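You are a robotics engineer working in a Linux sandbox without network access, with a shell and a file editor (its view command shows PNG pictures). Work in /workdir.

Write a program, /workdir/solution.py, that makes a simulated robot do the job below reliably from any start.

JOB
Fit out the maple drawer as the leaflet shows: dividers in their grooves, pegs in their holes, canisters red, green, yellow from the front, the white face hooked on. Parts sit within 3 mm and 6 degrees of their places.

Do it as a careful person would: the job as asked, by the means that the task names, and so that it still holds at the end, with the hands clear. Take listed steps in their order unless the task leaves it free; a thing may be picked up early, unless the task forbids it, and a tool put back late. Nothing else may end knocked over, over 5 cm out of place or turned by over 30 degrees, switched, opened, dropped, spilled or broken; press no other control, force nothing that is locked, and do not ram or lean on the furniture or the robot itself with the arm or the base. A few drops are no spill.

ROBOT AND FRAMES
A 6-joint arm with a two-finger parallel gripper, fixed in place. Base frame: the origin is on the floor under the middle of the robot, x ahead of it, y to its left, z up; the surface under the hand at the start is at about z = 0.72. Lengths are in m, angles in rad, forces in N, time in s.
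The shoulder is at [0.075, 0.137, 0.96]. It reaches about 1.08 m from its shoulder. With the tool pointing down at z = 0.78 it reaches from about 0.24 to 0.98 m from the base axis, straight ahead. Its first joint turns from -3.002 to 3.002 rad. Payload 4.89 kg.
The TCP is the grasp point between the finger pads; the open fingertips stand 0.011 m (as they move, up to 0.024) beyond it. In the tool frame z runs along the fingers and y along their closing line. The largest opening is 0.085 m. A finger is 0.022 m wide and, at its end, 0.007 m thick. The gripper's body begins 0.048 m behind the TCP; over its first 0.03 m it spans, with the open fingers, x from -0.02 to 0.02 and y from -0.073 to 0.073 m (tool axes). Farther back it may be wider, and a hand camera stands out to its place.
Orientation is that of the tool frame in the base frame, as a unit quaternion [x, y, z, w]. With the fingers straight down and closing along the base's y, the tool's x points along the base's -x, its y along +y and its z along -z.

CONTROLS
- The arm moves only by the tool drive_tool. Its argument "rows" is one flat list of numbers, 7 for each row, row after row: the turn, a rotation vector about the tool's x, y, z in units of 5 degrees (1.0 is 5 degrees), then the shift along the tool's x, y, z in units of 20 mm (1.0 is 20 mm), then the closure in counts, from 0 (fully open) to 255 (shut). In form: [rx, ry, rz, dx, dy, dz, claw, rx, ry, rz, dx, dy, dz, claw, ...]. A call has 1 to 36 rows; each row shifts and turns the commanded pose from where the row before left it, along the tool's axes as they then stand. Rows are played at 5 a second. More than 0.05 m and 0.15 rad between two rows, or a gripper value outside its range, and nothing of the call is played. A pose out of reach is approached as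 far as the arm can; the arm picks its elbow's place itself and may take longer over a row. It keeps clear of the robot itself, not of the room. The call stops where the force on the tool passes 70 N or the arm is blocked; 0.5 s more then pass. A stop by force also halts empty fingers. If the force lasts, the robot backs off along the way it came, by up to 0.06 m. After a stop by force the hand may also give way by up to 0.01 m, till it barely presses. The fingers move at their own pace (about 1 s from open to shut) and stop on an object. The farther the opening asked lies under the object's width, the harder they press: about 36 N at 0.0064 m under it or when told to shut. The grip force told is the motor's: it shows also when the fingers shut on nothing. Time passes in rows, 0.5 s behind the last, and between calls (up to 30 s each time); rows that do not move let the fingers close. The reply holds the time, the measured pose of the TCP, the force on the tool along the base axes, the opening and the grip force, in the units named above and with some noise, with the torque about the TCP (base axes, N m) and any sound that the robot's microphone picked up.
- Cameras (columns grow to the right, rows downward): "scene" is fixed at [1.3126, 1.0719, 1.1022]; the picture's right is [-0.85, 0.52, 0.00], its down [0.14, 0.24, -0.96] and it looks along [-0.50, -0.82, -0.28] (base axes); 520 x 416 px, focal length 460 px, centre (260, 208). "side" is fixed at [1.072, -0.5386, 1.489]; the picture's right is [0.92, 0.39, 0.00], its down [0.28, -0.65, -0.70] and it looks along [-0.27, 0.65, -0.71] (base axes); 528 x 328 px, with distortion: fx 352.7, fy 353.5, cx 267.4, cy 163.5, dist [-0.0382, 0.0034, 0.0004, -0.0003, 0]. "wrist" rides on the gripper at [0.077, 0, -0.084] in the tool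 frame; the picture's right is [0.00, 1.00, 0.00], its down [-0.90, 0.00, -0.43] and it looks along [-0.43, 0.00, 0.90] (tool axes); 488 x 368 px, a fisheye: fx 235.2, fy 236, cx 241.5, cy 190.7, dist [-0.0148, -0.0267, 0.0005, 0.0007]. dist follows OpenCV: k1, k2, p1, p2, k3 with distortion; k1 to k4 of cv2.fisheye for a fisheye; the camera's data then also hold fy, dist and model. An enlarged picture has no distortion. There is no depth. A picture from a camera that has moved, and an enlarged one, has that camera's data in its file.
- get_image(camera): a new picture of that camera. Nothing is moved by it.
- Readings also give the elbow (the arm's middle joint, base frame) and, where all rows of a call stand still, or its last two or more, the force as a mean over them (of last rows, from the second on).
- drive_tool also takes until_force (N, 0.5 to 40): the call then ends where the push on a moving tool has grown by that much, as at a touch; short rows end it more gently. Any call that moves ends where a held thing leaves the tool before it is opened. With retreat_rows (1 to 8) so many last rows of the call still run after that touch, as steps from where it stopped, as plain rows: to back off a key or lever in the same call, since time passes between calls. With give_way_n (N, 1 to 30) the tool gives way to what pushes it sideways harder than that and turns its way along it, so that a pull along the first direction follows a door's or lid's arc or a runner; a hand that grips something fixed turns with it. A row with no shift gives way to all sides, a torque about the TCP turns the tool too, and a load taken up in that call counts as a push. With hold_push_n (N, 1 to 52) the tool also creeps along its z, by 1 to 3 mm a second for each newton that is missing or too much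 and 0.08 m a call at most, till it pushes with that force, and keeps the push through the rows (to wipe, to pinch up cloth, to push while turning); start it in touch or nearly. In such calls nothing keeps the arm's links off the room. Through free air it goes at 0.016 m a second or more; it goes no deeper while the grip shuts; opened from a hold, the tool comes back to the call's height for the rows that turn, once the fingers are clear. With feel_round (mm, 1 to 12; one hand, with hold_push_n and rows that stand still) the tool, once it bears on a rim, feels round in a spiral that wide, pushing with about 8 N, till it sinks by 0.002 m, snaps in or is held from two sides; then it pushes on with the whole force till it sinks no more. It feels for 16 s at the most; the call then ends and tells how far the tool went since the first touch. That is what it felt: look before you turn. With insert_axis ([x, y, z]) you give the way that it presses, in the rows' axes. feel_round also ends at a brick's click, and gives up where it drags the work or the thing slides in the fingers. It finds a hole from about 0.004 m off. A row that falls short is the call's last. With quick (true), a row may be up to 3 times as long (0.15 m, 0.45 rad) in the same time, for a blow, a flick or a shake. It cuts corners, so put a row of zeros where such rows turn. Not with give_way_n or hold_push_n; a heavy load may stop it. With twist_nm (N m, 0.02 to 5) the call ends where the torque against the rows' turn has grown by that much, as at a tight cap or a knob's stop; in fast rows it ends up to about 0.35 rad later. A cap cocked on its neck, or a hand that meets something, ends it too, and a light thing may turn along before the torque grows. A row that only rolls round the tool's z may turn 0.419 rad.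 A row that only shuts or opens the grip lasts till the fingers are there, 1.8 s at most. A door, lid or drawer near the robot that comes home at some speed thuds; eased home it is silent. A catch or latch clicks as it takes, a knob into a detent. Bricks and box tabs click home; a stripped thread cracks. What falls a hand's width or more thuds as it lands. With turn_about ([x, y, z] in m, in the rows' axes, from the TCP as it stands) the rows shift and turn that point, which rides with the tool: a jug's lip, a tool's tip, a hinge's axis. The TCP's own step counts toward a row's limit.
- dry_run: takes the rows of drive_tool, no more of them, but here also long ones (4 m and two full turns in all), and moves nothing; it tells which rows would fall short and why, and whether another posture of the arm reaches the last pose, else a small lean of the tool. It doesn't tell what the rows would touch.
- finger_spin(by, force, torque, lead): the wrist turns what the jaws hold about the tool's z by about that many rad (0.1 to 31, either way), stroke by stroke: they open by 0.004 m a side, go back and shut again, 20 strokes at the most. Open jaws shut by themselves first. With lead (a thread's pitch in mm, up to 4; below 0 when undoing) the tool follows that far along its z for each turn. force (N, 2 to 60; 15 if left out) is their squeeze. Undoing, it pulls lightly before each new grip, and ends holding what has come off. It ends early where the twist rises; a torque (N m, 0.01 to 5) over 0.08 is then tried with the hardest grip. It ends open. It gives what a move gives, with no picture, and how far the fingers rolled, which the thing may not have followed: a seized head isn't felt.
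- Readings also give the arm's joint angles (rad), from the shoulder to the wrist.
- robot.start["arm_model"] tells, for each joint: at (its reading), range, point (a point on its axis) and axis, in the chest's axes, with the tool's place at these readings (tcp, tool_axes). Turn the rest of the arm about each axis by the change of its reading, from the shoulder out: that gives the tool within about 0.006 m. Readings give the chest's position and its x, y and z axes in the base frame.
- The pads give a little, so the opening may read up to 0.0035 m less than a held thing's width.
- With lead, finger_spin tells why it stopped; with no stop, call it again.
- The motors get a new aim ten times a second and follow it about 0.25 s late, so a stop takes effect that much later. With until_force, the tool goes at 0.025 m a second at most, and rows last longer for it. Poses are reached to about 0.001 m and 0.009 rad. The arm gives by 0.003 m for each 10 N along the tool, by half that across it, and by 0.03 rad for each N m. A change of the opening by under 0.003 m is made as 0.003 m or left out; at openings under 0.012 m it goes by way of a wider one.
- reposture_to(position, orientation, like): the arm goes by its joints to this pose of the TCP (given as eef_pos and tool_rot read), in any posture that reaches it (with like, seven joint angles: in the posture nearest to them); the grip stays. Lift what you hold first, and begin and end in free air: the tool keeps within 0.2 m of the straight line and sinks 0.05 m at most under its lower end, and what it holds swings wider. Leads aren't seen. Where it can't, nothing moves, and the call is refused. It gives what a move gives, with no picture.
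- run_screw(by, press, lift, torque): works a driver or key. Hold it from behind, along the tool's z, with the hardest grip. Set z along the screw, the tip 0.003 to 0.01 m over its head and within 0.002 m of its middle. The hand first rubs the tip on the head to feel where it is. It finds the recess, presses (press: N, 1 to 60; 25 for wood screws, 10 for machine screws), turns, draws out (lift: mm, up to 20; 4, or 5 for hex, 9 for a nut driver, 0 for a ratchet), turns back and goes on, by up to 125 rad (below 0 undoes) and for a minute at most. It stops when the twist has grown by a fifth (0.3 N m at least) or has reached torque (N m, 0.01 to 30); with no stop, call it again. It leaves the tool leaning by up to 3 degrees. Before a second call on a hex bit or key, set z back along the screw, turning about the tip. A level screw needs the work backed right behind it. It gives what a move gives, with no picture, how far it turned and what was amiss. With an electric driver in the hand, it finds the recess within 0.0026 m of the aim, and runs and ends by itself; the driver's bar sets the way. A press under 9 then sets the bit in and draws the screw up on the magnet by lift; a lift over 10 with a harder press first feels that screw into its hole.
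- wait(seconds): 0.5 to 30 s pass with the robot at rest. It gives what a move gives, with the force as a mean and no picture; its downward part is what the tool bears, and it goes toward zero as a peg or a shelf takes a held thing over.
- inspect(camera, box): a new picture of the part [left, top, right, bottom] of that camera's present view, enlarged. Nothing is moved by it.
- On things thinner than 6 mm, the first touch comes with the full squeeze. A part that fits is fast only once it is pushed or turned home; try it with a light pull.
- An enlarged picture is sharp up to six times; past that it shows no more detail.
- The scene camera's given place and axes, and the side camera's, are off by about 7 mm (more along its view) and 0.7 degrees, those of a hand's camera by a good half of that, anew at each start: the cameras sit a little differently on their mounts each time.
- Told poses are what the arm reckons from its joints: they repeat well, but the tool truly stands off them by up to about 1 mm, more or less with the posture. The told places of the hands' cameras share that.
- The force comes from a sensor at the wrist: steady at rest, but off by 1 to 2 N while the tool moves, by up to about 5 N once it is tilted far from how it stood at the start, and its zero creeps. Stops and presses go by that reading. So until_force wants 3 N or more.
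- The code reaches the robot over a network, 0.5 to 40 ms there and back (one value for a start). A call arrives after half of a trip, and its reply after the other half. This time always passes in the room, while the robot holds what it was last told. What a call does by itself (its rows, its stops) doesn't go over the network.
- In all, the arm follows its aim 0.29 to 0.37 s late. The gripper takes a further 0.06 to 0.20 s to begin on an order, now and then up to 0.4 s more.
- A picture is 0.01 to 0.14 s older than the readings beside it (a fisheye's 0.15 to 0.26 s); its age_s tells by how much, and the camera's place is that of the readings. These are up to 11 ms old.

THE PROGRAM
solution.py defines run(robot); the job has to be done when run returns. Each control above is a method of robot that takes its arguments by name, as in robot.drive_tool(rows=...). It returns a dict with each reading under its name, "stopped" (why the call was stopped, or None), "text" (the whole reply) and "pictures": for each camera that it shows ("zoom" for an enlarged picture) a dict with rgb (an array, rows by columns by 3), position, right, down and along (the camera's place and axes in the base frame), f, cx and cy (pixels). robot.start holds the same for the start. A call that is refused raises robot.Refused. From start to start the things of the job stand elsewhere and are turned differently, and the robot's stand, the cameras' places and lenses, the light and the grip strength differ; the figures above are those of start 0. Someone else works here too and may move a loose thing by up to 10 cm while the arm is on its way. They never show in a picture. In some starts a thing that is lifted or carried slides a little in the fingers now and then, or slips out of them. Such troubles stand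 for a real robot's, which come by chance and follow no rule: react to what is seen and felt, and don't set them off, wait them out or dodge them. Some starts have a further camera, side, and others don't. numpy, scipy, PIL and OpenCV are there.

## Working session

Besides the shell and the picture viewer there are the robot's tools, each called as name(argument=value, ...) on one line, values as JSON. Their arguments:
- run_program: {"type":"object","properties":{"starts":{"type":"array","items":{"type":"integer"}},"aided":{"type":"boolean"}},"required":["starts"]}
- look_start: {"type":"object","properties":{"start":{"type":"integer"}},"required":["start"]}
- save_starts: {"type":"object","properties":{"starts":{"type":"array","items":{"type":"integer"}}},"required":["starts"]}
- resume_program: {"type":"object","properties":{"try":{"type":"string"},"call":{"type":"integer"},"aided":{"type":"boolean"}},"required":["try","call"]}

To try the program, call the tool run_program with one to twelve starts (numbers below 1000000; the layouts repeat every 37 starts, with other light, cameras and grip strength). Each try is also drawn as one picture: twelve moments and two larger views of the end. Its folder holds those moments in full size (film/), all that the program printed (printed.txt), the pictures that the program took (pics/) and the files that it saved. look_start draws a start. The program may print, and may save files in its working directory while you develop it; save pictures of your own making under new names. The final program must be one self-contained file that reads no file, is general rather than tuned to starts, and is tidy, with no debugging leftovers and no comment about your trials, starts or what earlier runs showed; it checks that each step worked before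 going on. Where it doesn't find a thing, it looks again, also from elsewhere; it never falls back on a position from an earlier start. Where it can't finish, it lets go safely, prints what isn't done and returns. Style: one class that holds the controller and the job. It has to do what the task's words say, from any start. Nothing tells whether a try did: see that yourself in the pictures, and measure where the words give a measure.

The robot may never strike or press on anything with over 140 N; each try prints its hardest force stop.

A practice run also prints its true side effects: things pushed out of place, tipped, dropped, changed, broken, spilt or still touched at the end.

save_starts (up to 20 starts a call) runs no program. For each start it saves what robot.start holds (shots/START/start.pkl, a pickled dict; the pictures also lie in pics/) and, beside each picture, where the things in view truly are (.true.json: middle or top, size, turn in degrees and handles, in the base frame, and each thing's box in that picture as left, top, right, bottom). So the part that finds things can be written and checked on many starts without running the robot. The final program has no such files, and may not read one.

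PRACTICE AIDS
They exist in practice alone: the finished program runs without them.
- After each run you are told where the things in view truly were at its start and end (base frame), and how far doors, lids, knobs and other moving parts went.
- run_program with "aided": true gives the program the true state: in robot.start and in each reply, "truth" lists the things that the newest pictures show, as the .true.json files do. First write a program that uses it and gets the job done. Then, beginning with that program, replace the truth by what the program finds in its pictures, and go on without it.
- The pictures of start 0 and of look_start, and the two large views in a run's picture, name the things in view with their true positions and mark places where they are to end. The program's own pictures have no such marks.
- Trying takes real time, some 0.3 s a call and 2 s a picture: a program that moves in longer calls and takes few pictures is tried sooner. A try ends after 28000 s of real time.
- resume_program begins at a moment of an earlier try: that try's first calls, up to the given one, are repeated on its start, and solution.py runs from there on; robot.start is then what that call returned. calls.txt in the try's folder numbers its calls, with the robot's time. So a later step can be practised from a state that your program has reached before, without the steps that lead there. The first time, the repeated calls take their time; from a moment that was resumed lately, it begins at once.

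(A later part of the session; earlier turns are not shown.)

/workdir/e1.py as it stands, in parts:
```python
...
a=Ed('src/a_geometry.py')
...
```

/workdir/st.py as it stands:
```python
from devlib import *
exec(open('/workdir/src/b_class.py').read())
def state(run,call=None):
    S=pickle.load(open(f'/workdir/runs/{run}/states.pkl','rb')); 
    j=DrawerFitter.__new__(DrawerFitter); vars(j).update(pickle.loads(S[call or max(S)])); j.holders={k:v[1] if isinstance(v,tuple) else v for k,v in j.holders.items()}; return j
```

```bash
cd /workdir && sed -n '/fit_part yellow/,$p' runs/046_start108/dev.txt | grep -v STATE| grep -v "fit white\|scan white" | cut -c1-180 | sed -n 14,130p
```

```text
> search_leaflet t407
  #269 t410.4 16r [ 662.9 -108.2 1238.6] F [-0.76, 1.12, 1.57] T [-0.09, 0.04, 0.03] w84.8 
  leaflet (441.19 -115.97 719.78|3.61 0.00 0.00) []
> take yellow canister t410
  #271 t416.1 21r [978.2 471.8 817.6] F [-0.01, -0.66, -1.19] T [0.27, -0.23, 0.04] w84.8 
> check_place yellow canister t416
    scan yellow 272 [0.66] (993.91 492.36 720.04|-15.37 0.00 0.00)
    fit yellow [272] q0.82 (995.76 493.76 720.01|-16.63 0.01 -0.01) d (1.42 1.84 -0.03|-1.25 0.01 -0.01)
    fit yellow [272] q0.83 (995.76 493.76 720.01|-16.63 0.01 -0.01) d (0.53 0.32 -0.03|-0.10 0.01 -0.01)
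  = 0.6225979833426815 q0.83 (0.53 0.32 -0.03|-0.10 0.01 -0.01)
  #273 t417.2 2r [982.5 478.3 805.2] F [-0.9, -1.2, -1.5] T [0.23, -0.21, 0.05] w84.8 
  #274 t419.0 6r until_force=5 [991.  488.  780.2] F [-1.3, -0.9, -1.8] T [0.22, -0.26, -0.01] w84.8 
  #275 t421.0 1r [991.1 487.7 781.5] F [-1.13, -1.34, 0.3] T [0.21, -0.22, 0.07] w69.6 
  #276 t422.2 3r [991.5 488.4 800. ] F [-1.22, -0.94, -2.48] T [0.17, -0.22, 0.01] w69.1 
  took cost 53 open 85 slant 43 grip (-3.25 -7.31 59.00|66.00 -43.00 -0.00) rest (0.00 0.00 0.00|0.00 0.00 0.00)
> set_down yellow canister t422
  #277 t424.5 8r [789.5 475.9 802.9] F [-1.53, -1.31, -2.39] T [0.16, -0.12, 0.06] w69.1 
  #278 t427.1 9r until_force=4 [790.4 476.4 781.5] F [-0.7, -1.1, -1.0] T [0.15, -0.21, 0.03] w69.1 stopped in row 9: the force on the tool changed by as much as was aske
> let_go yellow canister t427
  #279 t428.3 1r [790.4 476.4 781.5] F [-0.7, -0.88, -0.88] T [0.09, -0.18, -0.03] w84.8 
  #280 t429.8 4r [776.3 460.5 819.4] F [-0.99, -1.23, -1.54] T [0.29, -0.19, 0.07] w84.8 
  left (794.10 481.10 720.00|-16.36 0.00 0.00)
> take yellow canister t430
  #281 t433.0 13r [793.9 481.6 833.9] F [-0.36, -0.32, 0.21] T [0.01, -0.02, 0.01] w72.0 
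> check_place yellow canister t433
    scan yellow 282 [0.86] (800.35 489.85 720.00|-27.88 0.00 0.00)
    fit yellow [282] q0.95 (799.90 490.82 720.40|-28.92 0.00 -0.00) d (-0.86 0.65 0.40|-1.04 0.00 -0.00)
    fit yellow [282] q0.24 (793.78 479.68 720.33|-28.87 0.02 0.01) d (0.09 -1.46 0.33|-12.51 0.02 0.01)
  = 18.844298069748266 q0.24 (0.09 -1.46 0.33|-12.51 0.02 0.01)
  not taken cost 0 open 72 slant 0 grip (0.00 0.00 68.50|0.00 0.00 0.00) rest False
> take yellow canister t433
  #283 t434.5 4r [799.8 490.7 835. ] F [-0.14, -0.3, -0.2] T [0.06, -0.05, 0.02] w72.0 
> check_place yellow canister t434
    scan yellow 284 [0.9] (799.90 490.82 720.40|-28.92 0.00 0.00)
    fit yellow [284] q0.90 (799.63 490.89 720.58|-28.99 -0.02 0.00) d (-0.26 -0.07 0.18|-0.07 -0.02 0.00)
    fit yellow [284] q0.90 (799.63 490.89 720.58|-28.98 -0.02 0.00) d (-0.27 -0.07 0.19|-0.07 -0.02 0.00)
  = 0.3313032443115943 q0.90 (-0.27 -0.07 0.19|-0.07 -0.02 0.00)
  #285 t435.5 2r [800.3 492.  820.3] F [0.2, -0.5, 0.6] T [0.06, 0.04, -0.01] w72.0 
  #286 t437.5 7r until_force=5 [800.4 491.6 788.9] F [0.1, -0.4, 0.0] T [0.07, 0.0, 0.01] w72.0 
  #287 t439.6 1r [800.3 491.5 789.2] F [0.24, -0.62, 0.16] T [0.09, 0.07, 0.03] w52.0 
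  #288 t440.8 3r [800.1 491.9 809.2] F [-0.3, -0.01, -1.12] T [0.0, 0.01, 0.01] w52.0 
  took cost 1 open 72 slant 0 grip (0.00 0.00 68.50|0.00 0.00 0.00) rest False
> put_in yellow canister t441
  #289 t444.6 15r [798.7 136.8 881. ] F [0.27, -0.45, -1.18] T [0.06, 0.04, 0.02] w52.0 
> sight yellow canister t445
    fit yellow [290] q0.83 (797.57 135.85 812.48|-0.28 0.32 0.10) d (-0.70 0.07 0.43|-0.05 0.20 0.01)
    fit maple [291] q0.76 (865.30 130.27 719.94|-0.15 0.01 0.01) d (0.77 -0.18 -0.00|-0.08 0.00 -0.00)
  grasp (0.81 0.86 68.89|0.05 -0.20 -0.01) drawer (865.30 130.27 719.94|-0.15 0.01 0.01) None held (797.57 135.95 812.38|-0.28 0.32 0.10)
  #292 t446.1 4r [800.  136.5 872.2] F [-0.04, -0.31, -0.99] T [0.03, -0.07, 0.03] w52.0 
  #293 t447.7 5r [800.1 136.4 860.3] F [0.45, -0.15, -1.09] T [0.07, 0.06, 0.02] w52.0 
  #294 t449.7 7r [800.  136.3 835.9] F [-0.07, -0.12, -0.75] T [0.02, -0.03, 0.02] w52.0 
  #295 t452.5 11r until_force=14 [800.6 136.6 797.4] F [-1.49, -0.52, 6.61] T [0.13, 0.13, 0.04] w52.0 
> let_go yellow canister t452
  #296 t453.9 1r [800.6 136.7 797.4] F [0.29, -0.39, 0.88] T [0.09, 0.08, 0.02] w61.2 
  #297 t455.5 5r [800.1 136.7 871.8] F [0.2, -0.41, 0.03] T [0.05, 0.05, 0.0] w61.2 
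> is_seated yellow canister t456
> shows_in_place yellow canister t456
    fit yellow [298] q0.86 (799.83 135.91 728.86|-0.35 0.01 0.02) d (0.52 0.57 0.91|-0.20 0.00 0.00)
  = True q0.86 (0.52 0.57 0.91|-0.20 0.00 0.00)
> fit_part white face t456
> take white face t456
  #299 t457.8 8r [861.  342.7 862.4] F [0.22, -0.37, 0.1] T [0.2, 0.02, 0.02] w40.0 
> check_place white face t458
  = 0.5477335918384947 q0.62 (-0.02 -0.02 -0.05|0.00 0.01 0.01)
  #301 t459.1 2r [861.2 342.6 846.6] F [0.3, -0.4, -0.1] T [0.05, 0.05, 0.02] w40.0 
  #302 t461.1 7r until_force=5 [861.  342.8 816.3] F [0.2, -0.4, 0.4] T [0.06, 0.02, 0.03] w40.0 
  #303 t462.5 1r [861.  342.9 816.4] F [0.22, -0.2, 0.58] T [0.1, 0.02, 0.04] w18.0 
  #304 t463.9 4r [861.3 342.9 851.5] F [-0.22, -0.16, -4.15] T [-0.01, 0.03, 0.0] w18.0 
  took cost 0 open 40 slant 0 grip (0.00 0.00 90.00|0.00 0.00 0.00) rest False
> put_in white face t464
> level white face t464
  #305 t468.0 17r [900.2 130.5 915. ] F [-0.12, -0.14, -4.09] T [-0.06, -0.06, 0.01] w18.0 
    fit maple [306] q0.94 (864.58 130.52 719.94|-0.52 0.01 0.01) d (-0.72 0.24 -0.00|-0.37 -0.00 -0.00)
  #307 t469.2 3r until_force=4 [899.  130.4 903. ] F [-0.1, -0.1, -3.3] T [0.03, -0.01, 0.02] w18.0 
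  #308 t472.6 14r hold_push_n=13 [899.6 130.2 888.4] F [-1.84, 0.15, 6.39] T [-0.11, 0.17, 0.01] w18.0 
  #309 t473.9 3r [899.6 130.5 901.2] F [0.14, -0.06, -3.79] T [0.06, 0.05, 0.0] w18.0 
  grasp (-0.19 0.92 90.96|0.00 0.08 0.00) drawer (864.58 130.52 719.94|-0.52 0.01 0.01) True held (898.68 130.70 810.24|-90.40 0.24 -0.00)
  #310 t475.5 5r [979.3 129.9 903.9] F [1.02, -0.41, -3.46] T [0.08, 0.07, 0.02] w18.0 
> sight white face t476
    fit maple [312] q0.78 (863.22 130.29 719.94|-0.15 0.01 0.01) d (-1.35 -0.23 0.00|0.37 -0.00 -0.00)
  grasp (0.27 0.72 90.96|0.00 0.08 0.00) drawer (863.22 130.29 719.94|-0.15 0.01 0.01) None held (990.43 128.50 814.18|-90.53 -0.18 7.85)
  #313 t477.2 5r [986.5 129.7 847. ] F [0.52, -0.82, -4.0] T [0.08, 0.01, 0.03] w18.0 
> sight white face t477
    fit maple [315] q0.68 (863.27 130.65 719.94|-0.32 0.01 0.01) d (0.04 0.36 0.00|-0.17 0.00 -0.00)
  grasp (0.36 0.81 90.95|-0.00 0.08 0.00) drawer (863.27 130.65 719.94|-0.32 0.01 0.01) None held (997.68 128.68 756.99|-90.52 -0.19 7.86)
  #316 t479.1 6r [979.7 130.  842.7] F [2.93, -0.56, -3.49] T [-0.03, -0.01, 0.28] w18.0 
  #317 t480.7 5r [981.6 130.1 830.8] F [2.22, -0.06, -3.15] T [-0.09, -0.04, 0.23] w18.0 
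  #318 t482.1 4r until_force=14 [982.1 129.7 827.8] F [1.96, -0.19, 0.67] T [0.02, 0.06, 0.23] w18.0 
> let_go white face t482
  #319 t484.4 1r [982.2 129.7 827.9] F [0.73, -0.78, -0.99] T [0.12, 0.04, 0.03] w27.6 
  #320 t485.8 4r [976.9 129.6 860.1] F [0.2, -0.49, -0.15] T [0.09, 0.05, 0.03] w27.6 
> is_seated white face t486
> settle_face t486
  #321 t487.0 3r [978.  129.9 859.4] F [0.59, -0.7, -0.09] T [0.09, 0.08, 0.02] w0.0 
  #322 t490.4 14r hold_push_n=8 [980.6 129.9 842.7] F [-0.62, -0.16, 5.01] T [0.02, 0.04, 0.01] w0.0 
  #323 t491.6 3r [977.8 130.5 859. ] F [0.56, -0.58, -0.04] T [0.09, 0.1, 0.01] w0.0 
  #324 t493.0 1r [977.8 130.5 858.9] F [0.62, -0.54, -0.19] T [0.05, 0.09, 0.02] w31.9 
  #325 t495.0 7r [982.8 129.8 824.8] F [0.48, -0.29, -0.01] T [0.03, 0.0, 0.03] w31.9 
  #326 t496.4 1r [982.4 129.7 827.1] F [1.82, -0.66, 1.89] T [0.03, 0.29, 0.13] w18.4 
  #327 t501.6 22r until_force=18 [982.4 129.7 827.1] F [3.55, -0.04, 8.67] T [0.06, 0.44, 0.14] w18.4 
  #328 t503.7 1r [982.5 129.7 827.2] F [1.2, -0.32, 0.02] T [0.04, 0.09, 0.02] w31.6 
  #329 t504.9 3r [978.2 130.5 859.2] F [0.39, -0.51, 0.02] T [0.05, 0.15, 0.03] w31.6 
  #330 t506.1 3r [978.2 130.4 859.2] F [0.8, -0.45, -0.36] T [0.05, 0.09, 0.03] w0.0 
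  #331 t509.5 14r hold_push_n=8 [980.9 130.  843. ] F [-0.57, -0.39, 5.19] T [0.04, 0.13, 0.04] w0.0 
  #332 t510.7 3r [978.1 130.2 859. ] F [0.41, -0.64, -0.15] T [0.1, 0.07, 0.02] w0.0 
  #333 t512.1 1r [978.1 130.2 859. ] F [0.52, -0.62, -0.39] T [0.11, 0.03, 0.01] w31.9 
  #334 t514.1 7r [983.  130.4 826.1] F [0.58, 0.01, 0.23] T [0.01, 0.12, 0.02] w31.9 
  #335 t515.5 1r [982.3 130.5 827.8] F [0.44, -0.08, 2.04] T [0.03, 0.32, 0.03] w18.4 
  #336 t521.9 29r until_force=18 [982.2 130.5 827.8] F [2.25, 1.34, 8.95] T [-0.07, 0.7, 0.03] w18.4 
  #337 t524.0 1r [982.3 130.5 827.8] F [1.26, -0.39, -0.25] T [0.04, 0.04, 0.01] w31.6 
  #338 t525.2 3r [978.1 130.4 858.7] F [0.18, -0.29, -0.09] T [0.06, 0.04, 0.03] w31.6 
  #339 t526.4 3r [977.6 129.8 859.2] F [0.49, -0.44, -0.69] T [0.02, 0.05, 0.02] w0.0 
  #340 t529.8 14r hold_push_n=8 [981.4 129.8 842.9] F [-0.45, -0.2, 5.17] T [-0.01, 0.03, 0.02] w0.0 
  #341 t531.0 3r [978.5 129.4 858.9] F [0.6, -0.52, -0.19] T [0.07, 0.04, 0.03] w0.0 
  #342 t532.4 1r [978.5 129.4 858.9] F [0.8, -0.58, -0.25] T [0.1, 0.09, 0.03] w31.9 
  #343 t534.4 7r [982.6 129.4 825.3] F [0.83, -0.22, 0.14] T [0.05, 0.13, 0.03] w31.9 
  #344 t535.6 1r [982.3 129.4 827.6] F [1.43, -0.3, 2.87] T [-0.02, 0.45, 0.21] w18.4 
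```

```bash
cd /workdir && sed -n '/#344 t535/,$p' runs/046_start108/dev.txt | grep -v STATE| grep -v "fit white\|scan white" | cut -c1-190 | head -190
```

```text
  #344 t535.6 1r [982.3 129.4 827.6] F [1.43, -0.3, 2.87] T [-0.02, 0.45, 0.21] w18.4 
  #345 t538.5 36r until_force=18 [982.6 132.6 827.6] F [4.6, 4.1, 1.0] T [0.03, 0.22, 0.15] w18.4 stopped in row 12: the force on the tool changed by as much as was ask
  #346 t540.6 1r [982.7 132.6 827.6] F [0.78, -0.53, -0.11] T [0.07, 0.02, 0.05] w31.6 
  #347 t541.8 3r [978.1 128.1 859.3] F [0.09, -0.33, 0.03] T [-0.01, 0.01, 0.0] w31.6 
  #348 t543.0 3r [977.8 129.4 859.7] F [0.27, -0.77, 0.2] T [0.13, 0.03, 0.02] w0.0 
  #349 t546.4 14r hold_push_n=8 [980.6 129.7 842.8] F [-0.63, -0.13, 4.8] T [0.01, 0.11, 0.03] w0.0 
  #350 t547.6 3r [978.  129.9 859.1] F [0.27, -0.47, -0.51] T [0.06, 0.0, 0.02] w0.0 
> locate white face t548
> find_strayed white face t548
  #351 t548.8 3r [978.1 129.9 889.8] F [0.57, -0.73, -0.34] T [0.12, 0.07, 0.03] w0.0 
  #352 t554.2 24r [951.6  90.6 952.3] F [-0.39, -0.28, -0.91] T [0.02, -0.08, 0.0] w85.2 
  #354 t557.5 13r [968.8 116.  957.8] F [0.13, -0.72, -0.12] T [0.1, 0.03, 0.03] w85.2 
  #356 t558.9 4r [946.8 131.4 955.5] F [0.67, -0.82, -0.5] T [0.09, 0.06, 0.05] w85.2 
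  #358 t562.1 13r [954.8 164.6 954.1] F [1.05, -0.42, 0.12] T [0.06, 0.18, -0.01] w85.2 
  hunt [353, 355, 357, 359] [0.41, 0.41, 0.41, 0.11] (985.35 131.98 729.16|-89.67 0.08 0.08) 6s
> study white face t562
  #360 t573.0 23r [951.1  89.5 981.7] F [-0.84, -0.71, -1.06] T [0.13, -0.14, 0.01] w85.2 
  #362 t576.2 13r [967.2 117.6 987.6] F [0.07, -0.56, -0.22] T [0.09, 0.04, 0.04] w85.2 
  #364 t577.6 4r [943.7 133.4 985.3] F [1.07, -0.68, -0.67] T [0.07, 0.14, 0.03] w85.2 
  #366 t580.9 13r [954.4 169.  983.3] F [1.21, -0.57, 0.2] T [0.14, 0.16, 0.01] w85.2 
  hunt [361, 363, 365, 367] [0.72, 0.47, 0.19, 0.16] (985.67 131.91 729.44|-89.69 0.14 0.28) 4s
  flip q0.93 (985.67 131.92 729.44|-89.69 0.15 0.28)
> take white face t581
  #368 t586.8 5r [970.9 131.2 871.1] F [1.0, -0.1, -0.65] T [0.02, 0.07, 0.04] w35.5 
> check_place white face t587
  = 0.780513989546966 q0.85 (0.03 -0.03 0.14|0.00 0.01 -0.00)
  #370 t588.2 2r [974.4 132.3 857.1] F [0.5, -0.7, -0.3] T [0.11, 0.08, 0.05] w35.5 
  #371 t590.2 7r until_force=5 [979.6 132.1 826.1] F [-0.2, 0.1, -0.4] T [0.01, -0.04, 0.02] w35.5 
  #372 t591.6 1r [981.  132.1 829.8] F [3.74, -0.38, 2.45] T [0.06, 0.18, 0.11] w18.7 
  #373 t593.0 4r [979.2 131.8 861.2] F [0.19, -0.36, -4.14] T [0.07, 0.05, 0.04] w18.0 
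  took cost 38 open 36 slant 10 grip (0.00 -6.25 96.95|0.00 0.00 10.00) rest False
> put_in white face t593
> level white face t593
  #374 t594.9 6r [898.2 130.8 921.5] F [-0.51, -0.15, -4.74] T [0.02, 0.12, 0.02] w18.0 
    fit maple [375] q0.91 (863.10 132.27 719.94|0.18 0.01 0.01) d (-0.18 1.62 -0.00|0.49 -0.00 -0.00)
  #376 t596.2 3r until_force=4 [898.  132.3 909.8] F [0.1, -0.8, -3.9] T [0.1, 0.02, 0.02] w18.0 
  #377 t599.6 14r hold_push_n=13 [898.4 132.2 898.2] F [-1.49, -0.66, 7.14] T [0.15, 0.17, 0.04] w18.0 
> grip_deeper white face t600
  #378 t601.4 1r [898.5 132.2 898.3] F [0.26, -0.5, -0.47] T [0.08, 0.07, 0.02] w23.6 
  #379 t602.6 3r [898.  132.6 880.8] F [0.0, -0.3, -0.5] T [0.05, 0.01, 0.02] w23.6 
  #380 t604.0 1r [897.7 132.5 880.8] F [-1.09, -0.66, -0.21] T [0.07, 0.06, 0.04] w18.0 
  #381 t605.2 3r [898.1 132.7 900.6] F [-0.09, -0.55, -4.38] T [0.2, 0.0, 0.01] w18.0 
  grasp (-0.23 0.92 90.00|0.00 0.08 0.00) drawer (863.10 132.27 719.94|0.18 0.01 0.01) False held (897.18 132.34 810.60|-89.84 -0.08 0.00)
> level white face t605
  #382 t606.4 3r [898.2 132.6 914.6] F [0.22, -0.47, -4.18] T [0.09, 0.08, 0.01] w18.0 
    fit maple [383] q0.95 (862.97 132.33 719.94|0.17 0.01 0.01) d (-0.12 0.06 -0.00|-0.01 -0.00 -0.00)
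  #384 t607.7 3r until_force=4 [897.8 132.  903.5] F [-0.5, -0.7, -4.1] T [0.12, -0.06, 0.04] w18.0 
  #385 t611.1 14r hold_push_n=13 [897.2 132.6 881. ] F [-1.95, -0.32, 5.14] T [0.06, 0.21, 0.05] w18.0 
  #386 t612.3 3r [897.4 132.6 894.1] F [-0.02, -0.51, -4.59] T [0.1, 0.11, 0.02] w18.0 
  grasp (-0.23 0.92 83.56|0.00 0.00 0.00) drawer (862.97 132.33 719.94|0.17 0.01 0.01) True held (896.48 132.36 810.54|-89.84 0.00 0.00)
  #387 t614.2 6r [978.8 132.8 897. ] F [0.78, -0.13, -4.42] T [0.09, 0.09, 0.03] w18.0 
> sight white face t614
    fit maple [389] q0.83 (861.78 132.29 719.94|0.06 0.01 0.01) d (-1.19 -0.04 0.00|-0.11 -0.00 -0.00)
  grasp (0.71 0.50 83.55|-0.01 -0.00 0.00) drawer (861.78 132.29 719.94|0.06 0.01 0.01) None held (989.51 132.54 814.16|-89.93 0.18 7.84)
  #390 t615.9 5r [986.1 131.2 839.1] F [1.02, -0.76, -4.4] T [0.15, 0.08, 0.07] w18.0 
> sight white face t616
    fit maple [392] q0.76 (861.46 133.00 719.94|-0.09 0.01 0.01) d (-0.32 0.71 -0.00|-0.15 0.00 -0.00)
  grasp (0.69 0.54 83.55|-0.02 -0.01 0.00) drawer (861.46 133.00 719.94|-0.09 0.01 0.01) None held (996.60 131.23 756.77|-89.90 0.18 7.84)
  #393 t617.8 6r [979.  132.2 836.3] F [3.79, -0.51, -3.05] T [0.06, -0.02, 0.29] w18.0 
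  #394 t619.5 5r [980.5 131.9 825.1] F [4.19, -0.06, -2.61] T [-0.01, -0.02, 0.25] w18.0 
  #395 t620.6 3r until_force=14 [980.6 131.8 825.3] F [4.75, -0.08, -4.9] T [0.05, -0.09, 0.26] w18.0 
> let_go white face t621
  #396 t622.3 1r [980.4 131.9 826.1] F [0.51, -0.54, -1.32] T [0.09, -0.04, 0.04] w27.6 
  #397 t623.5 3r [976.1 131.8 852.3] F [0.34, -0.6, -0.27] T [0.11, 0.09, 0.05] w27.6 
> is_seated white face t624
> settle_face t624
  #398 t624.7 3r [976.3 132.8 859.7] F [0.31, -0.88, -0.56] T [0.11, 0.05, 0.03] w0.0 
  #399 t628.1 14r hold_push_n=8 [978.8 133.  842.8] F [-0.88, -0.4, 4.83] T [0.01, 0.13, 0.05] w0.0 
  #400 t629.3 3r [975.8 132.5 857.7] F [0.6, -0.7, -0.23] T [0.15, 0.13, 0.05] w0.0 
  #401 t630.7 1r [975.8 132.5 857.8] F [0.55, -0.59, -0.12] T [0.04, 0.02, 0.03] w31.9 
  #402 t632.7 7r [980.6 132.3 824.6] F [0.52, -0.65, -0.76] T [0.05, 0.06, 0.04] w31.9 
  #403 t633.9 1r [980.7 132.5 826.9] F [1.32, -0.99, 1.49] T [0.14, 0.3, 0.1] w18.4 
  #404 t638.9 22r until_force=18 [980.7 132.5 826.9] F [2.39, -0.19, 9.96] T [0.06, 0.48, 0.07] w18.4 
  #405 t640.8 1r [980.9 132.5 827.1] F [0.97, -0.47, -0.61] T [0.1, 0.04, 0.03] w31.6 
  #406 t642.0 3r [976.1 133.4 858.2] F [0.45, -0.66, -0.46] T [0.08, 0.12, 0.03] w31.6 
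  #407 t643.2 3r [976.3 133.6 860. ] F [0.62, -0.37, -1.18] T [0.0, 0.08, 0.01] w0.0 
  #408 t646.6 14r hold_push_n=8 [979.8 132.7 842.7] F [-0.92, -0.79, 4.84] T [0.12, 0.16, 0.07] w0.0 
  #409 t647.8 3r [976.2 132.9 858.4] F [0.2, -0.92, -0.53] T [0.14, 0.01, 0.06] w0.0 
  #410 t649.4 1r [976.2 132.8 858.4] F [0.42, -0.84, -0.76] T [0.13, 0.03, 0.05] w31.9 
  #411 t651.4 7r [981.  132.9 824.8] F [0.38, -0.36, -0.62] T [0.05, 0.05, 0.04] w31.9 
  #412 t652.6 1r [980.7 133.2 826.7] F [1.34, -0.36, 1.41] T [0.05, 0.41, 0.05] w18.4 
  #413 t659.0 29r until_force=18 [980.6 133.7 826.7] F [2.23, 1.25, 9.08] T [0.07, 0.67, 0.05] w18.4 
  #414 t660.8 1r [980.7 133.6 826.7] F [0.96, -0.52, -0.43] T [0.11, 0.0, 0.03] w31.6 
  #415 t662.0 3r [976.3 133.  859.1] F [-0.14, -0.74, -0.66] T [0.12, 0.02, 0.04] w31.6 
  #416 t663.2 3r [976.3 133.  859.1] F [0.23, -0.77, -0.9] T [0.11, -0.02, 0.04] w0.0 
  #417 t666.6 14r hold_push_n=8 [979.5 132.6 842.8] F [-0.82, -0.81, 4.98] T [0.1, 0.05, 0.05] w0.0 
  #418 t667.9 3r [976.8 132.9 857.8] F [-0.08, -0.75, -0.8] T [0.11, -0.03, 0.04] w0.0 
  #419 t669.3 1r [976.8 132.9 857.8] F [-0.04, -0.74, -0.73] T [0.1, -0.02, 0.05] w31.9 
  #420 t671.3 7r [981.2 132.4 824.3] F [0.57, -0.73, -0.27] T [0.1, 0.07, 0.04] w31.9 
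  #421 t672.7 1r [980.6 132.5 826.4] F [0.47, -0.51, 1.67] T [0.05, 0.44, 0.11] w18.4 
  #422 t678.9 36r until_force=18 [980.3 128.4 826.3] F [2.2, -1.9, -1.1] T [0.13, 0.23, -0.03] w18.4 stopped in row 28: the force on the tool changed by as much as was ask
  #423 t679.9 1r [980.6 129.6 826.2] F [0.75, -0.63, -0.82] T [0.06, 0.04, 0.04] w31.6 
  #424 t681.1 3r [977.  133.8 857.5] F [0.06, -0.62, -0.12] T [0.05, 0.0, 0.03] w31.6 
  #425 t682.3 3r [976.3 133.1 860.3] F [0.38, -0.75, -0.53] T [0.15, 0.02, 0.03] w0.0 
  #426 t685.7 14r hold_push_n=8 [979.1 132.9 842.8] F [-0.9, -0.89, 4.88] T [0.06, 0.11, 0.04] w0.0 
  #427 t686.9 3r [976.1 132.4 858.5] F [0.28, -0.53, -0.38] T [0.06, 0.07, 0.03] w0.0 
> locate white face t687
> find_strayed white face t687
  #428 t688.1 3r [976.1 132.7 889.4] F [0.25, -0.52, -0.51] T [0.09, 0.02, 0.03] w0.0 
  #429 t693.5 24r [950.1  93.5 952.2] F [-0.16, -0.78, -1.03] T [0.14, -0.01, 0.04] w84.4 
  #431 t696.8 13r [967.2 118.4 957.2] F [-0.23, -1.05, -0.62] T [0.19, -0.01, 0.04] w84.4 
  #433 t698.2 4r [944.  134.4 955.1] F [0.99, -1.51, -0.6] T [0.26, 0.08, 0.08] w84.4 
  #435 t701.4 13r [952.9 167.3 953.4] F [1.12, -0.77, 0.31] T [0.15, 0.16, 0.03] w84.4 
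  hunt [430, 432, 434, 436] [0.39, 0.39, 0.39, 0.07] (982.38 127.90 729.00|-90.32 0.07 -0.65) 5s
> study white face t701
  #437 t711.7 22r [948.1  85.4 981.5] F [-0.26, -0.78, -1.45] T [0.16, 0.04, 0.05] w84.4 
  #439 t714.9 13r [964.3 113.7 986.6] F [0.32, -0.73, -0.22] T [0.13, 0.06, 0.05] w84.4 
  #441 t716.3 4r [941.9 129.6 984.9] F [1.17, -0.76, -0.91] T [0.08, 0.09, 0.04] w84.4 
  #443 t719.5 13r [951.7 165.3 982.9] F [0.9, -0.13, 0.32] T [0.01, 0.13, 0.0] w84.4 
  hunt [438, 440, 442, 444] [0.67, 0.5, 0.27, 0.26] (983.26 128.09 729.49|-90.39 0.11 0.07) 4s
  flip q0.89 (983.28 128.08 729.48|-90.39 0.10 0.08)
> take white face t720
  #445 t724.9 5r [968.4 127.9 871.1] F [0.78, -0.25, -0.68] T [0.05, 0.0, 0.04] w35.5 
> check_place white face t725
  = 0.3619264414875803 q0.90 (0.04 -0.02 0.09|-0.00 0.01 -0.00)
  #447 t726.2 2r [972.7 128.1 857. ] F [-0.4, -0.6, -0.6] T [0.12, -0.05, 0.04] w35.5 
  #448 t728.2 7r until_force=5 [978.  128.4 826.3] F [0.5, -0.7, 0.3] T [0.09, 0.07, 0.04] w35.5 
  #449 t729.6 1r [978.8 128.2 829.6] F [3.61, -0.37, 2.73] T [0.09, 0.21, 0.04] w18.7 
  #450 t731.0 4r [978.1 128.8 861.5] F [0.29, -0.38, -4.26] T [-0.01, 0.07, 0.01] w18.0 
  took cost 38 open 36 slant 10 grip (0.00 -6.25 96.95|0.00 0.00 10.00) rest False
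> put_in white face t731
> level white face t731
  #451 t732.9 6r [896.8 133.5 921.4] F [-0.82, -0.21, -4.56] T [0.03, 0.02, 0.02] w18.0 
    fit maple [452] q0.92 (860.97 129.83 719.94|-0.41 0.01 0.01) d (-0.49 -3.17 0.00|-0.32 -0.00 -0.00)
  #453 t734.1 3r until_force=4 [896.1 130.5 909.4] F [0.3, -0.3, -3.9] T [0.07, 0.04, 0.03] w18.0 
  #454 t737.5 14r hold_push_n=13 [896.2 130.4 898. ] F [-1.79, -0.67, 7.0] T [0.17, 0.2, 0.02] w18.0 
> grip_deeper white face t738
  #455 t739.9 1r [896.3 130.4 898. ] F [0.16, -0.7, -0.56] T [0.15, 0.06, 0.03] w23.6 
  #456 t741.1 3r [896.3 130.3 880.7] F [0.5, -0.4, -0.3] T [0.07, 0.08, 0.03] w23.6 
  #457 t742.3 1r [896.1 130.3 880.8] F [-0.28, -0.63, 0.1] T [0.12, 0.08, 0.03] w18.0 
  #458 t743.5 3r [896.1 130.3 900.3] F [0.25, -0.32, -4.64] T [0.07, 0.1, 0.02] w18.0 
  grasp (-0.32 0.92 90.00|0.00 0.00 0.00) drawer (860.97 129.83 719.94|-0.41 0.01 0.01) False held (895.31 130.11 810.30|-90.32 0.08 0.08)
> level white face t744
  #459 t744.8 3r [895.5 129.6 915.2] F [-0.1, -0.35, -4.24] T [0.11, 0.03, 0.02] w18.0 
    fit maple [460] q0.93 (860.68 129.87 719.94|-0.39 0.01 0.01) d (-0.29 0.03 -0.00|0.02 -0.00 -0.00)
  #461 t746.0 3r until_force=4 [895.3 130.4 903. ] F [-0.3, -0.9, -3.7] T [0.14, -0.03, 0.03] w18.0 
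  #462 t749.4 14r hold_push_n=13 [895.7 130.4 880.6] F [-1.85, -0.38, 5.25] T [0.05, 0.13, 0.01] w18.0 
  #463 t750.6 3r [895.8 130.3 894.1] F [-0.23, -0.47, -4.16] T [0.09, 0.0, 0.02] w18.0 
  grasp (-0.32 0.92 83.16|0.00 0.00 0.00) drawer (860.68 129.87 719.94|-0.39 0.01 0.01) True held (895.00 130.10 810.94|-90.32 0.08 0.08)
  #464 t752.5 6r [977.4 128.9 896. ] F [0.81, -0.33, -4.34] T [0.1, 0.05, 0.03] w18.0 
> sight white face t752
    fit maple [466] q0.91 (859.75 130.00 719.94|-0.30 0.01 0.01) d (-0.93 0.13 0.00|0.09 -0.00 0.00)
  grasp (0.91 0.52 83.15|-0.01 -0.00 0.00) drawer (859.75 130.00 719.94|-0.30 0.01 0.01) None held (987.51 128.66 814.02|-90.36 0.04 7.79)
  #467 t754.2 5r [983.7 128.4 838.9] F [0.71, -0.51, -4.88] T [0.06, 0.04, 0.06] w18.0 
> sight white face t754
    fit maple [469] q0.72 (859.41 130.27 719.94|-0.65 0.01 0.01) d (-0.35 0.26 0.00|-0.35 0.00 -0.00)
  grasp (0.91 0.52 83.15|-0.02 -0.01 0.00) drawer (859.41 130.27 719.94|-0.65 0.01 0.01) None held (994.21 127.99 756.57|-90.36 0.02 7.80)
  #470 t756.1 6r [976.9 127.3 835.6] F [5.02, -0.55, -3.54] T [-0.01, -0.06, 0.26] w18.0 
  #471 t757.7 5r [978.4 127.6 825.3] F [3.34, -0.56, -2.88] T [-0.09, -0.02, 0.21] w18.0 
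  #472 t758.9 3r until_force=14 [978.2 127.5 825.8] F [4.81, -0.14, -4.75] T [0.06, 0.01, 0.25] w18.0 
> let_go white face t759
  #473 t760.4 1r [978.4 127.5 825.7] F [0.6, -0.48, -1.27] T [0.09, 0.11, 0.02] w27.6 
  #474 t761.5 3r [973.3 128.  852.4] F [0.32, -0.82, -0.37] T [0.15, 0.11, 0.03] w27.6 
> is_seated white face t762
> settle_face t762
  #475 t762.8 3r [975.2 128.6 860.3] F [-0.04, -0.84, -0.18] T [0.14, 0.04, 0.03] w0.0 
  #476 t766.2 14r hold_push_n=8 [978.  128.4 842.7] F [-0.91, -0.67, 4.73] T [0.08, 0.03, 0.03] w0.0 
  #477 t767.4 3r [975.6 129.  858.9] F [0.67, -0.77, -0.44] T [0.11, 0.14, 0.03] w0.0 
  #478 t768.8 1r [975.7 129.  858.9] F [0.77, -0.81, -0.61] T [0.09, 0.05, 0.02] w31.9 
  #479 t770.8 7r [979.2 128.3 825.1] F [0.45, -0.36, -0.16] T [0.12, -0.02, 0.03] w31.9 
  #480 t772.2 1r [979.4 128.5 826.9] F [1.2, -0.36, 1.78] T [0.11, 0.12, 0.04] w18.0 
  #481 t777.2 22r until_force=18 [979.  128.5 823.9] F [2.81, -0.12, 3.52] T [0.16, 0.39, -0.03] w18.0 
  #482 t778.6 1r [979.1 128.4 823.5] F [1.04, -0.02, -0.56] T [0.02, 0.1, 0.03] w31.6 
  #483 t779.8 3r [975.4 128.6 858.7] F [0.24, -0.69, -0.49] T [0.14, 0.07, 0.03] w31.6 
  #484 t781.6 3r [975.4 128.6 858.7] F [0.53, -0.76, -0.9] T [0.13, 0.04, 0.02] w0.0 
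  #485 t785.0 14r hold_push_n=8 [978.5 128.8 836.8] F [-0.24, -0.71, 4.18] T [0.11, 0.14, 0.05] w0.0 
  #486 t786.2 3r [976.1 129.2 858.7] F [0.22, -0.63, -0.63] T [0.11, 0.05, 0.03] w0.0 
> fit_part peg 1 t786
> look_over peg 1 t786
> straighten peg 1 t786
  #487 t789.8 15r [955.3 198.4 879. ] F [0.53, -0.62, -0.27] T [0.06, 0.11, 0.02] w84.8 
  peg_top 488 1.5 (0.9592482447624207, array([ 1.5, -1.5]))
> fit_part peg 2 t790
> look_over peg 2 t790
> straighten peg 2 t790
  #489 t791.3 4r [947.  249.9 878.3] F [0.03, -0.48, -0.71] T [0.1, -0.04, 0.03] w84.8 
  peg_top 490 1.5 (0.9767549633979797, array([ 0. , -1.5]))
> fit_part peg 3 t791
> look_over peg 3 t791
> straighten peg 3 t791
  #491 t792.7 4r [893.9 199.  879.6] F [0.2, -0.63, -0.49] T [0.04, 0.07, 0.02] w84.8 
  peg_top 492 1.5 (0.9976586699485779, array([ 1.5, -1.5]))
> fit_part peg 4 t793
> look_over peg 4 t793
> straighten peg 4 t793
  #493 t794.1 4r [893.9 253.2 879.5] F [0.76, -0.25, -0.5] T [0.09, 0.08, 0.04] w84.8 
  peg_top 494 1.5 (0.9994266629219055, array([ 1.5, -1.5]))
> fit_part peg 5 t794
> look_over peg 5 t794
> straighten peg 5 t794
```

```bash
cd /workdir && grep -n "def face_shape" -A32 src/a_geometry.py; grep -n "def drawer_shape" -A40 src/a_geometry.py; sed -n 1,50p src/a_geometry.py; ls runs/046_start108/pics | tr '\n' ' ' | tail -c 1500
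```

```text
209:def face_shape():
210-    """The hooks are on its -y side and the handle is on the other."""
211-    board = ((-170, -9, 0), (170, 9, 90))
212-    hooks = [edge for x in HOOKS
213-             for edge in chain([(x - 10, -9, 72.5), (x - 10, -25.5, 72.5), (x + 10, -25.5, 72.5), (x + 10, -9, 72.5)])]
214-    top = rectangle(-170, 170, -9, 9, 90)
215-    bar = [((-50, y, z), (50, y, z)) for y, z, _ in ring(29.5, 45, 0, 4, 4)]
216-    tabs = [edge for x in HOOKS
217-            for edge in chain([(x - 10, -25.5, 72.5), (x - 10, -25.5, 60), (x + 10, -25.5, 60), (x + 10, -25.5, 72.5)])]
218-    fittings = [((x - 10, -25.5, 60), (x + 10, -9, 72.5)) for x in HOOKS] + [((-50, 25.5, 41), (50, 33.5, 49))]
219-    fittings += [((x - 3, 9, 42), (x + 3, 26, 48)) for x in (-32, 32)]
220-    return shape("white", creases=top + hooks, cloud=corners(board), marks=top + hooks,
221-                 boxes=[board] + fittings, telltales=hooks + tabs + bar,
222-                 patches=lattice((-165, 165, 12), (-5, 5, 2), (90, 90, 1)),
223-                 moat=lattice((-178, 178, 2), (-5, 5, 3), (90, 90, 1)))
224-
225-
226-def leaflet_shape():
227-    """It leans back to its -x side and is wide along its y."""
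228-    panel = [(-56.5, -210, 263), (96.5, -210, 2), (96.5, 210, 2), (-56.5, 210, 263)]
229-    return shape("white", borders=chain(panel, closed=True), marks=[panel[1:3], panel[::3]],
230-                 patches=[(x, y, z) for x, z in ((-52, 258), (92, 8)) for y in np.linspace(-203, 203, 8)],
231-                 moat=[(x, y, z) for x, z in ((-52, 258), (92, 8)) for y in (-220, 220)])
232-
233-
234-def joined(members, *extra_marks):
235-    """One model to search for, of several (shape, pose) that stand together."""
236-    return shape(members[0][0].colour,
237-                 marks=[edge for model, pose in members for edge in carried(pose, model.marks)] + list(extra_marks),
238-                 patches=[point for model, pose in members for point in carried(pose, model.patches)],
239-                 moat=[point for model, pose in members for point in carried(pose, model.moat)])
240-
241-
136:def drawer_shape():
137-    half = 4.6
138-
139-    def groove(at, wall, depth, along):
140-        ends = [(wall, at - along), (wall + depth, at - along), (wall + depth, at + along), (wall, at + along)]
141-        return [(x, y, RIM) for x, y in ends]
142-
143-    back = [point for y in LONG_GROOVES[::-1] for point in groove(y, -100, -4, -half)]
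144-    side = [(x, y, z) for at in SHORT_GROOVES for y, x, z in groove(at, -150, -4, half)]
145-    front = [point for y in LONG_GROOVES for point in groove(y, 100, 4, half)]
146-    outer = [(112, -133), (112, -162), (-112, -162), (-112, 162), (112, 162), (112, 133), (100, 133),
147-             (100, 150), (-100, 150)]
148-    frame_top = [(x, y, RIM) for x, y in outer] + back + [(-100, -150, RIM)] + side
149-    frame_top += [(100, -150, RIM), (100, -133, RIM)]
150-    front_top = [(112, 111, RIM), (112, -111, RIM), (100, -111, RIM)] + front + [(100, 111, RIM)]
151-    holes = [edge for x, y in HOLES for edge in chain(ring(x, y, BOARD, 4.35)[::-1], closed=True)]
152-    creases = [((-100, 41.9, BOARD), (100, 41.9, BOARD))]
153-    for sign in (-half, half):
154-        creases += [((x, y + sign, RIM), (x, y + sign, FLOOR)) for x in (-100, 100) for y in LONG_GROOVES]
155-        creases += [((x + sign, -150, RIM), (x + sign, -150, FLOOR)) for x in SHORT_GROOVES]
156-    boxes = [((-112, -162, 0), (-104, 162, RIM)), ((104, -111, 0), (112, 111, RIM)),
157-             ((104, -162, 0), (112, 162, RIM - 6)), ((-112, -162, 0), (112, -154, RIM)),
158-             ((-112, 150, 0), (112, 162, RIM)), ((-112, 41.9, 0), (112, 162, BOARD))]
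159-    cuts = [-150] + [y + sign for y in LONG_GROOVES for sign in (-half, half)] + [150]
160-    for low, high in zip(cuts[::2], cuts[1::2]):
161-        boxes += [((-112, low, 0), (-100, high, RIM)), ((100, max(low, -111), 0), (112, min(high, 111), RIM))]
162-    cuts = [-112] + [x + sign for x in SHORT_GROOVES for sign in (-half, half)] + [112]
163-    boxes += [((low, -162, 0), (high, -150, RIM)) for low, high in zip(cuts[::2], cuts[1::2])]
164-    rim = rectangle(-112, 112, -162, 162, RIM) + rectangle(-100, 100, -150, 150, RIM)
165-    return shape("maple", borders=chain(frame_top[::-1], True) + chain(front_top[::-1], True) + holes,
166-                 creases=creases, boxes=boxes, marks=rim + holes,
167-                 patches=lattice((-106, 106, 2), (-156, 156, 9), (RIM, RIM, 1)))
168-
169-
170-def divider_shape(length, notches):
171-    """A notch is given by its x and the z of the edge that it is cut into."""
172-    box = ((-length / 2, -4, 0), (length / 2, 4, 45))
173-    cuts = [((x + side, -4, z), (x + side, 4, z)) for x, z in notches for side in (-4.6, 4.6)]
174-    rims = [edge for (x, z), y in product(notches, (-4, 4))
175-            for edge in chain([(x - 4.6, y, z), (x - 4.6, y, 22.5), (x + 4.6, y, 22.5), (x + 4.6, y, z)])]
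176-    ends = [((x, -4, 45), (x, 4, 45)) for x in (-length / 2, length / 2)]
"""Fits out the maple drawer: dividers, pegs, canisters and the white face.

Lengths are in mm and angles in degrees, except where the robot is spoken to.
A pose is a 4 x 4 matrix. A thing's own frame lies in the middle of its foot,
with x along its length and z up.
"""
from functools import lru_cache, partial
from itertools import islice, product
from types import SimpleNamespace

import cv2
import numpy as np
from scipy.optimize import least_squares
from scipy.spatial import ConvexHull
from scipy.spatial.transform import Rotation

inv = np.linalg.inv

TABLE = 720.0
DOWN = np.diag([-1.0, 1.0, -1.0, 1.0])

# The drawer. Its x points to the front and its y to the peg board.
RIM, FLOOR, BOARD = 78.0, 8.0, 20.0
LONG_GROOVES = (-92.65, -26.55, 36.35)
SHORT_GROOVES = (-34.0, 34.0)
HOLES = tuple(product((-62.0, 0.0, 62.0), (123.0, 69.0)))
HOOKS = (-122.0, 122.0)
CANISTER_PLACES = {"red": 66.0, "green": 0.0, "yellow": -66.0}

# By how much a thing's likeness to its colour exceeds that of the table or the drawer: unsure, and sure.
EXCESS = {"walnut": (0.015, 0.06), "red": (0.1, 0.3), "green": (0.06, 0.16), "yellow": (0.04, 0.14),
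          "white": (0.06, 0.2)}


def frame(x=0.0, y=0.0, z=0.0, yaw=0.0, pitch=0.0, roll=0.0):
    pose = np.eye(4)
    pose[:3, :3] = Rotation.from_euler("ZYX", [yaw, pitch, roll], degrees=True).as_matrix()
    pose[:3, 3] = x, y, z
    return pose


def rigid(position, axes):
    pose = np.eye(4)
    pose[:3, :3] = Rotation.from_matrix(axes).as_matrix()
    pose[:3, 3] = position
    return pose


def twist(change):
    """The pose of a shift and a rotation vector in rad."""
n 297_zoom.png 299_zoom.json 299_zoom.png 309_zoom.json 309_zoom.png 312_zoom.json 312_zoom.png 322_zoom.json 322_zoom.png 324_zoom.json 324_zoom.png 331_zoom.json 331_zoom.png 332_zoom.json 332_zoom.png 339_zoom.json 339_zoom.png 341_zoom.json 341_zoom.png 348_zoom.json 348_zoom.png 353_zoom.json 353_zoom.png 354_zoom.json 354_zoom.png 356_zoom.json 356_zoom.png 357_zoom.json 357_zoom.png 398_zoom.json 398_zoom.png 400_zoom.json 400_zoom.png 402_zoom.json 402_zoom.png 404_zoom.json 404_zoom.png 406_zoom.json 406_zoom.png 408_zoom.json 408_zoom.png 410_zoom.json 410_zoom.png 412_zoom.json 412_zoom.png 415_zoom.json 415_zoom.png 421_zoom.json 421_zoom.png 429_zoom.json 429_zoom.png 434_zoom.json 434_zoom.png 435_zoom.json 435_zoom.png 437_zoom.json 437_zoom.png 438_zoom.json 438_zoom.png 479_zoom.json 479_zoom.png 481_zoom.json 481_zoom.png 483_zoom.json 483_zoom.png 485_zoom.json 485_zoom.png 487_zoom.json 487_zoom.png 489_zoom.json 489_zoom.png 491_zoom.json 491_zoom.png 493_zoom.json 493_zoom.png 496_zoom.json 496_zoom.png 502_zoom.json 502_zoom.png 510_zoom.json 510_zoom.png 515_zoom.json 515_zoom.png 516_zoom.json 516_zoom.png 518_zoom.json 518_zoom.png 519_zoom.json 519_zoom.png 539_zoom.json 539_zoom.png 541_zoom.json 541_zoom.png 543_zoom.json 543_zoom.png 545_zoom.json 545_zoom.png 547_zoom.json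 547_zoom.png 549_zoom.json 549_zoom.png 551_zoom.json 551_zoom.png 553_zoom.json 553_zoom.png 555_zoom.json 555_zoom.png 557_zoom.json 557_zoom.png 567_zoom.json 567_zoom.png 
```

```bash
cd /workdir && ls runs/046_start108/pics | grep png | tr '\n' ' ' | tail -c 700; echo; cat t27.py | head -30; sed -n 360,368p runs/046_start108/calls.txt | cut -c1-200; tail -5 runs/046_start108/calls.txt | cut -c1-200
```

```text
9_zoom.png 312_zoom.png 322_zoom.png 324_zoom.png 331_zoom.png 332_zoom.png 339_zoom.png 341_zoom.png 348_zoom.png 353_zoom.png 354_zoom.png 356_zoom.png 357_zoom.png 398_zoom.png 400_zoom.png 402_zoom.png 404_zoom.png 406_zoom.png 408_zoom.png 410_zoom.png 412_zoom.png 415_zoom.png 421_zoom.png 429_zoom.png 434_zoom.png 435_zoom.png 437_zoom.png 438_zoom.png 479_zoom.png 481_zoom.png 483_zoom.png 485_zoom.png 487_zoom.png 489_zoom.png 491_zoom.png 493_zoom.png 496_zoom.png 502_zoom.png 510_zoom.png 515_zoom.png 516_zoom.png 518_zoom.png 519_zoom.png 539_zoom.png 541_zoom.png 543_zoom.png 545_zoom.png 547_zoom.png 549_zoom.png 551_zoom.png 553_zoom.png 555_zoom.png 557_zoom.png 567_zoom.png 
from st import *
import json
def picview(run,name,tool_from=None):
    d=json.load(open(f'runs/{run}/pics/{name}.json')); rgb=cv2.imread(f'runs/{run}/pics/{name}.png')[:,:,::-1]
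    told=DrawerFitter.camera_pose(d)
    return SimpleNamespace(image=cv2.GaussianBlur(rgb.astype(np.float32),(0,0),.6),focal=d['f'],centre=np.array([d['cx'],d['cy']])-.5,told=told,camera=told,tool=told@inv(tool_from),opening=85)
if __name__=='__main__':
    j=state('028_start36',18); v=picview('027_start36','006_zoom',j.mount)
    print(j.leaflet[:3,3]); j.leaflet=j.drawer@frame(-330,-10); print(j.find_leaflet(v), j.leaflet[:3,3],heading(j.leaflet))
    for p in j.parts: p.pose=None
    j.holders={}; j.claw=0; j.opening=85
    mid=carried(j.drawer,(0,0,RIM)); P=[j.within_reach(j.viewpoint(mid,d,y,t)) for d,y,t in ((250, 80, -6), (230, 0, -14), (250, -80, -6))]
    for p in P: a=arm_beads(j.base,p); print(p[:3,3], j.room(p,j.hand(),j.obstacles()), a is not None and gap(a,j.leaflet_obstacles()))
    print(j.route(P[1],P[2]) is not None)
    mont([cv2.imread(f'runs/027_start36/pics/{n}_zoom.png')[:,:,::-1].copy() for n in ('003','006','008','011')],'view/a.png',4)
360 573.0 s drive_tool
361 573.0 s inspect
362 576.2 s drive_tool
363 576.2 s inspect
364 577.6 s drive_tool
365 577.7 s inspect
366 580.9 s drive_tool
367 580.9 s inspect
368 586.8 s drive_tool
512 823.4 s drive_tool
513 824.6 s drive_tool
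514 828.5 s drive_tool
515 828.5 s inspect
516 830.8 s drive_tool
```

```bash
cd /workdir && export OMP_NUM_THREADS=1 && python3 - <<'E'
import cv2,numpy as np
ims=[cv2.imread(f'runs/046_start108/pics/{n}_zoom.png') for n in (487,489,491,493)]
print([i.shape for i in ims])
ims=[cv2.resize(i,(640,640)) for i in ims]
cv2.imwrite('view/a.png',np.vstack([np.hstack(ims[:2]),np.hstack(ims[2:])]))
E
```

```text
[(488, 488, 3), (488, 488, 3), (488, 488, 3), (488, 488, 3)]
```

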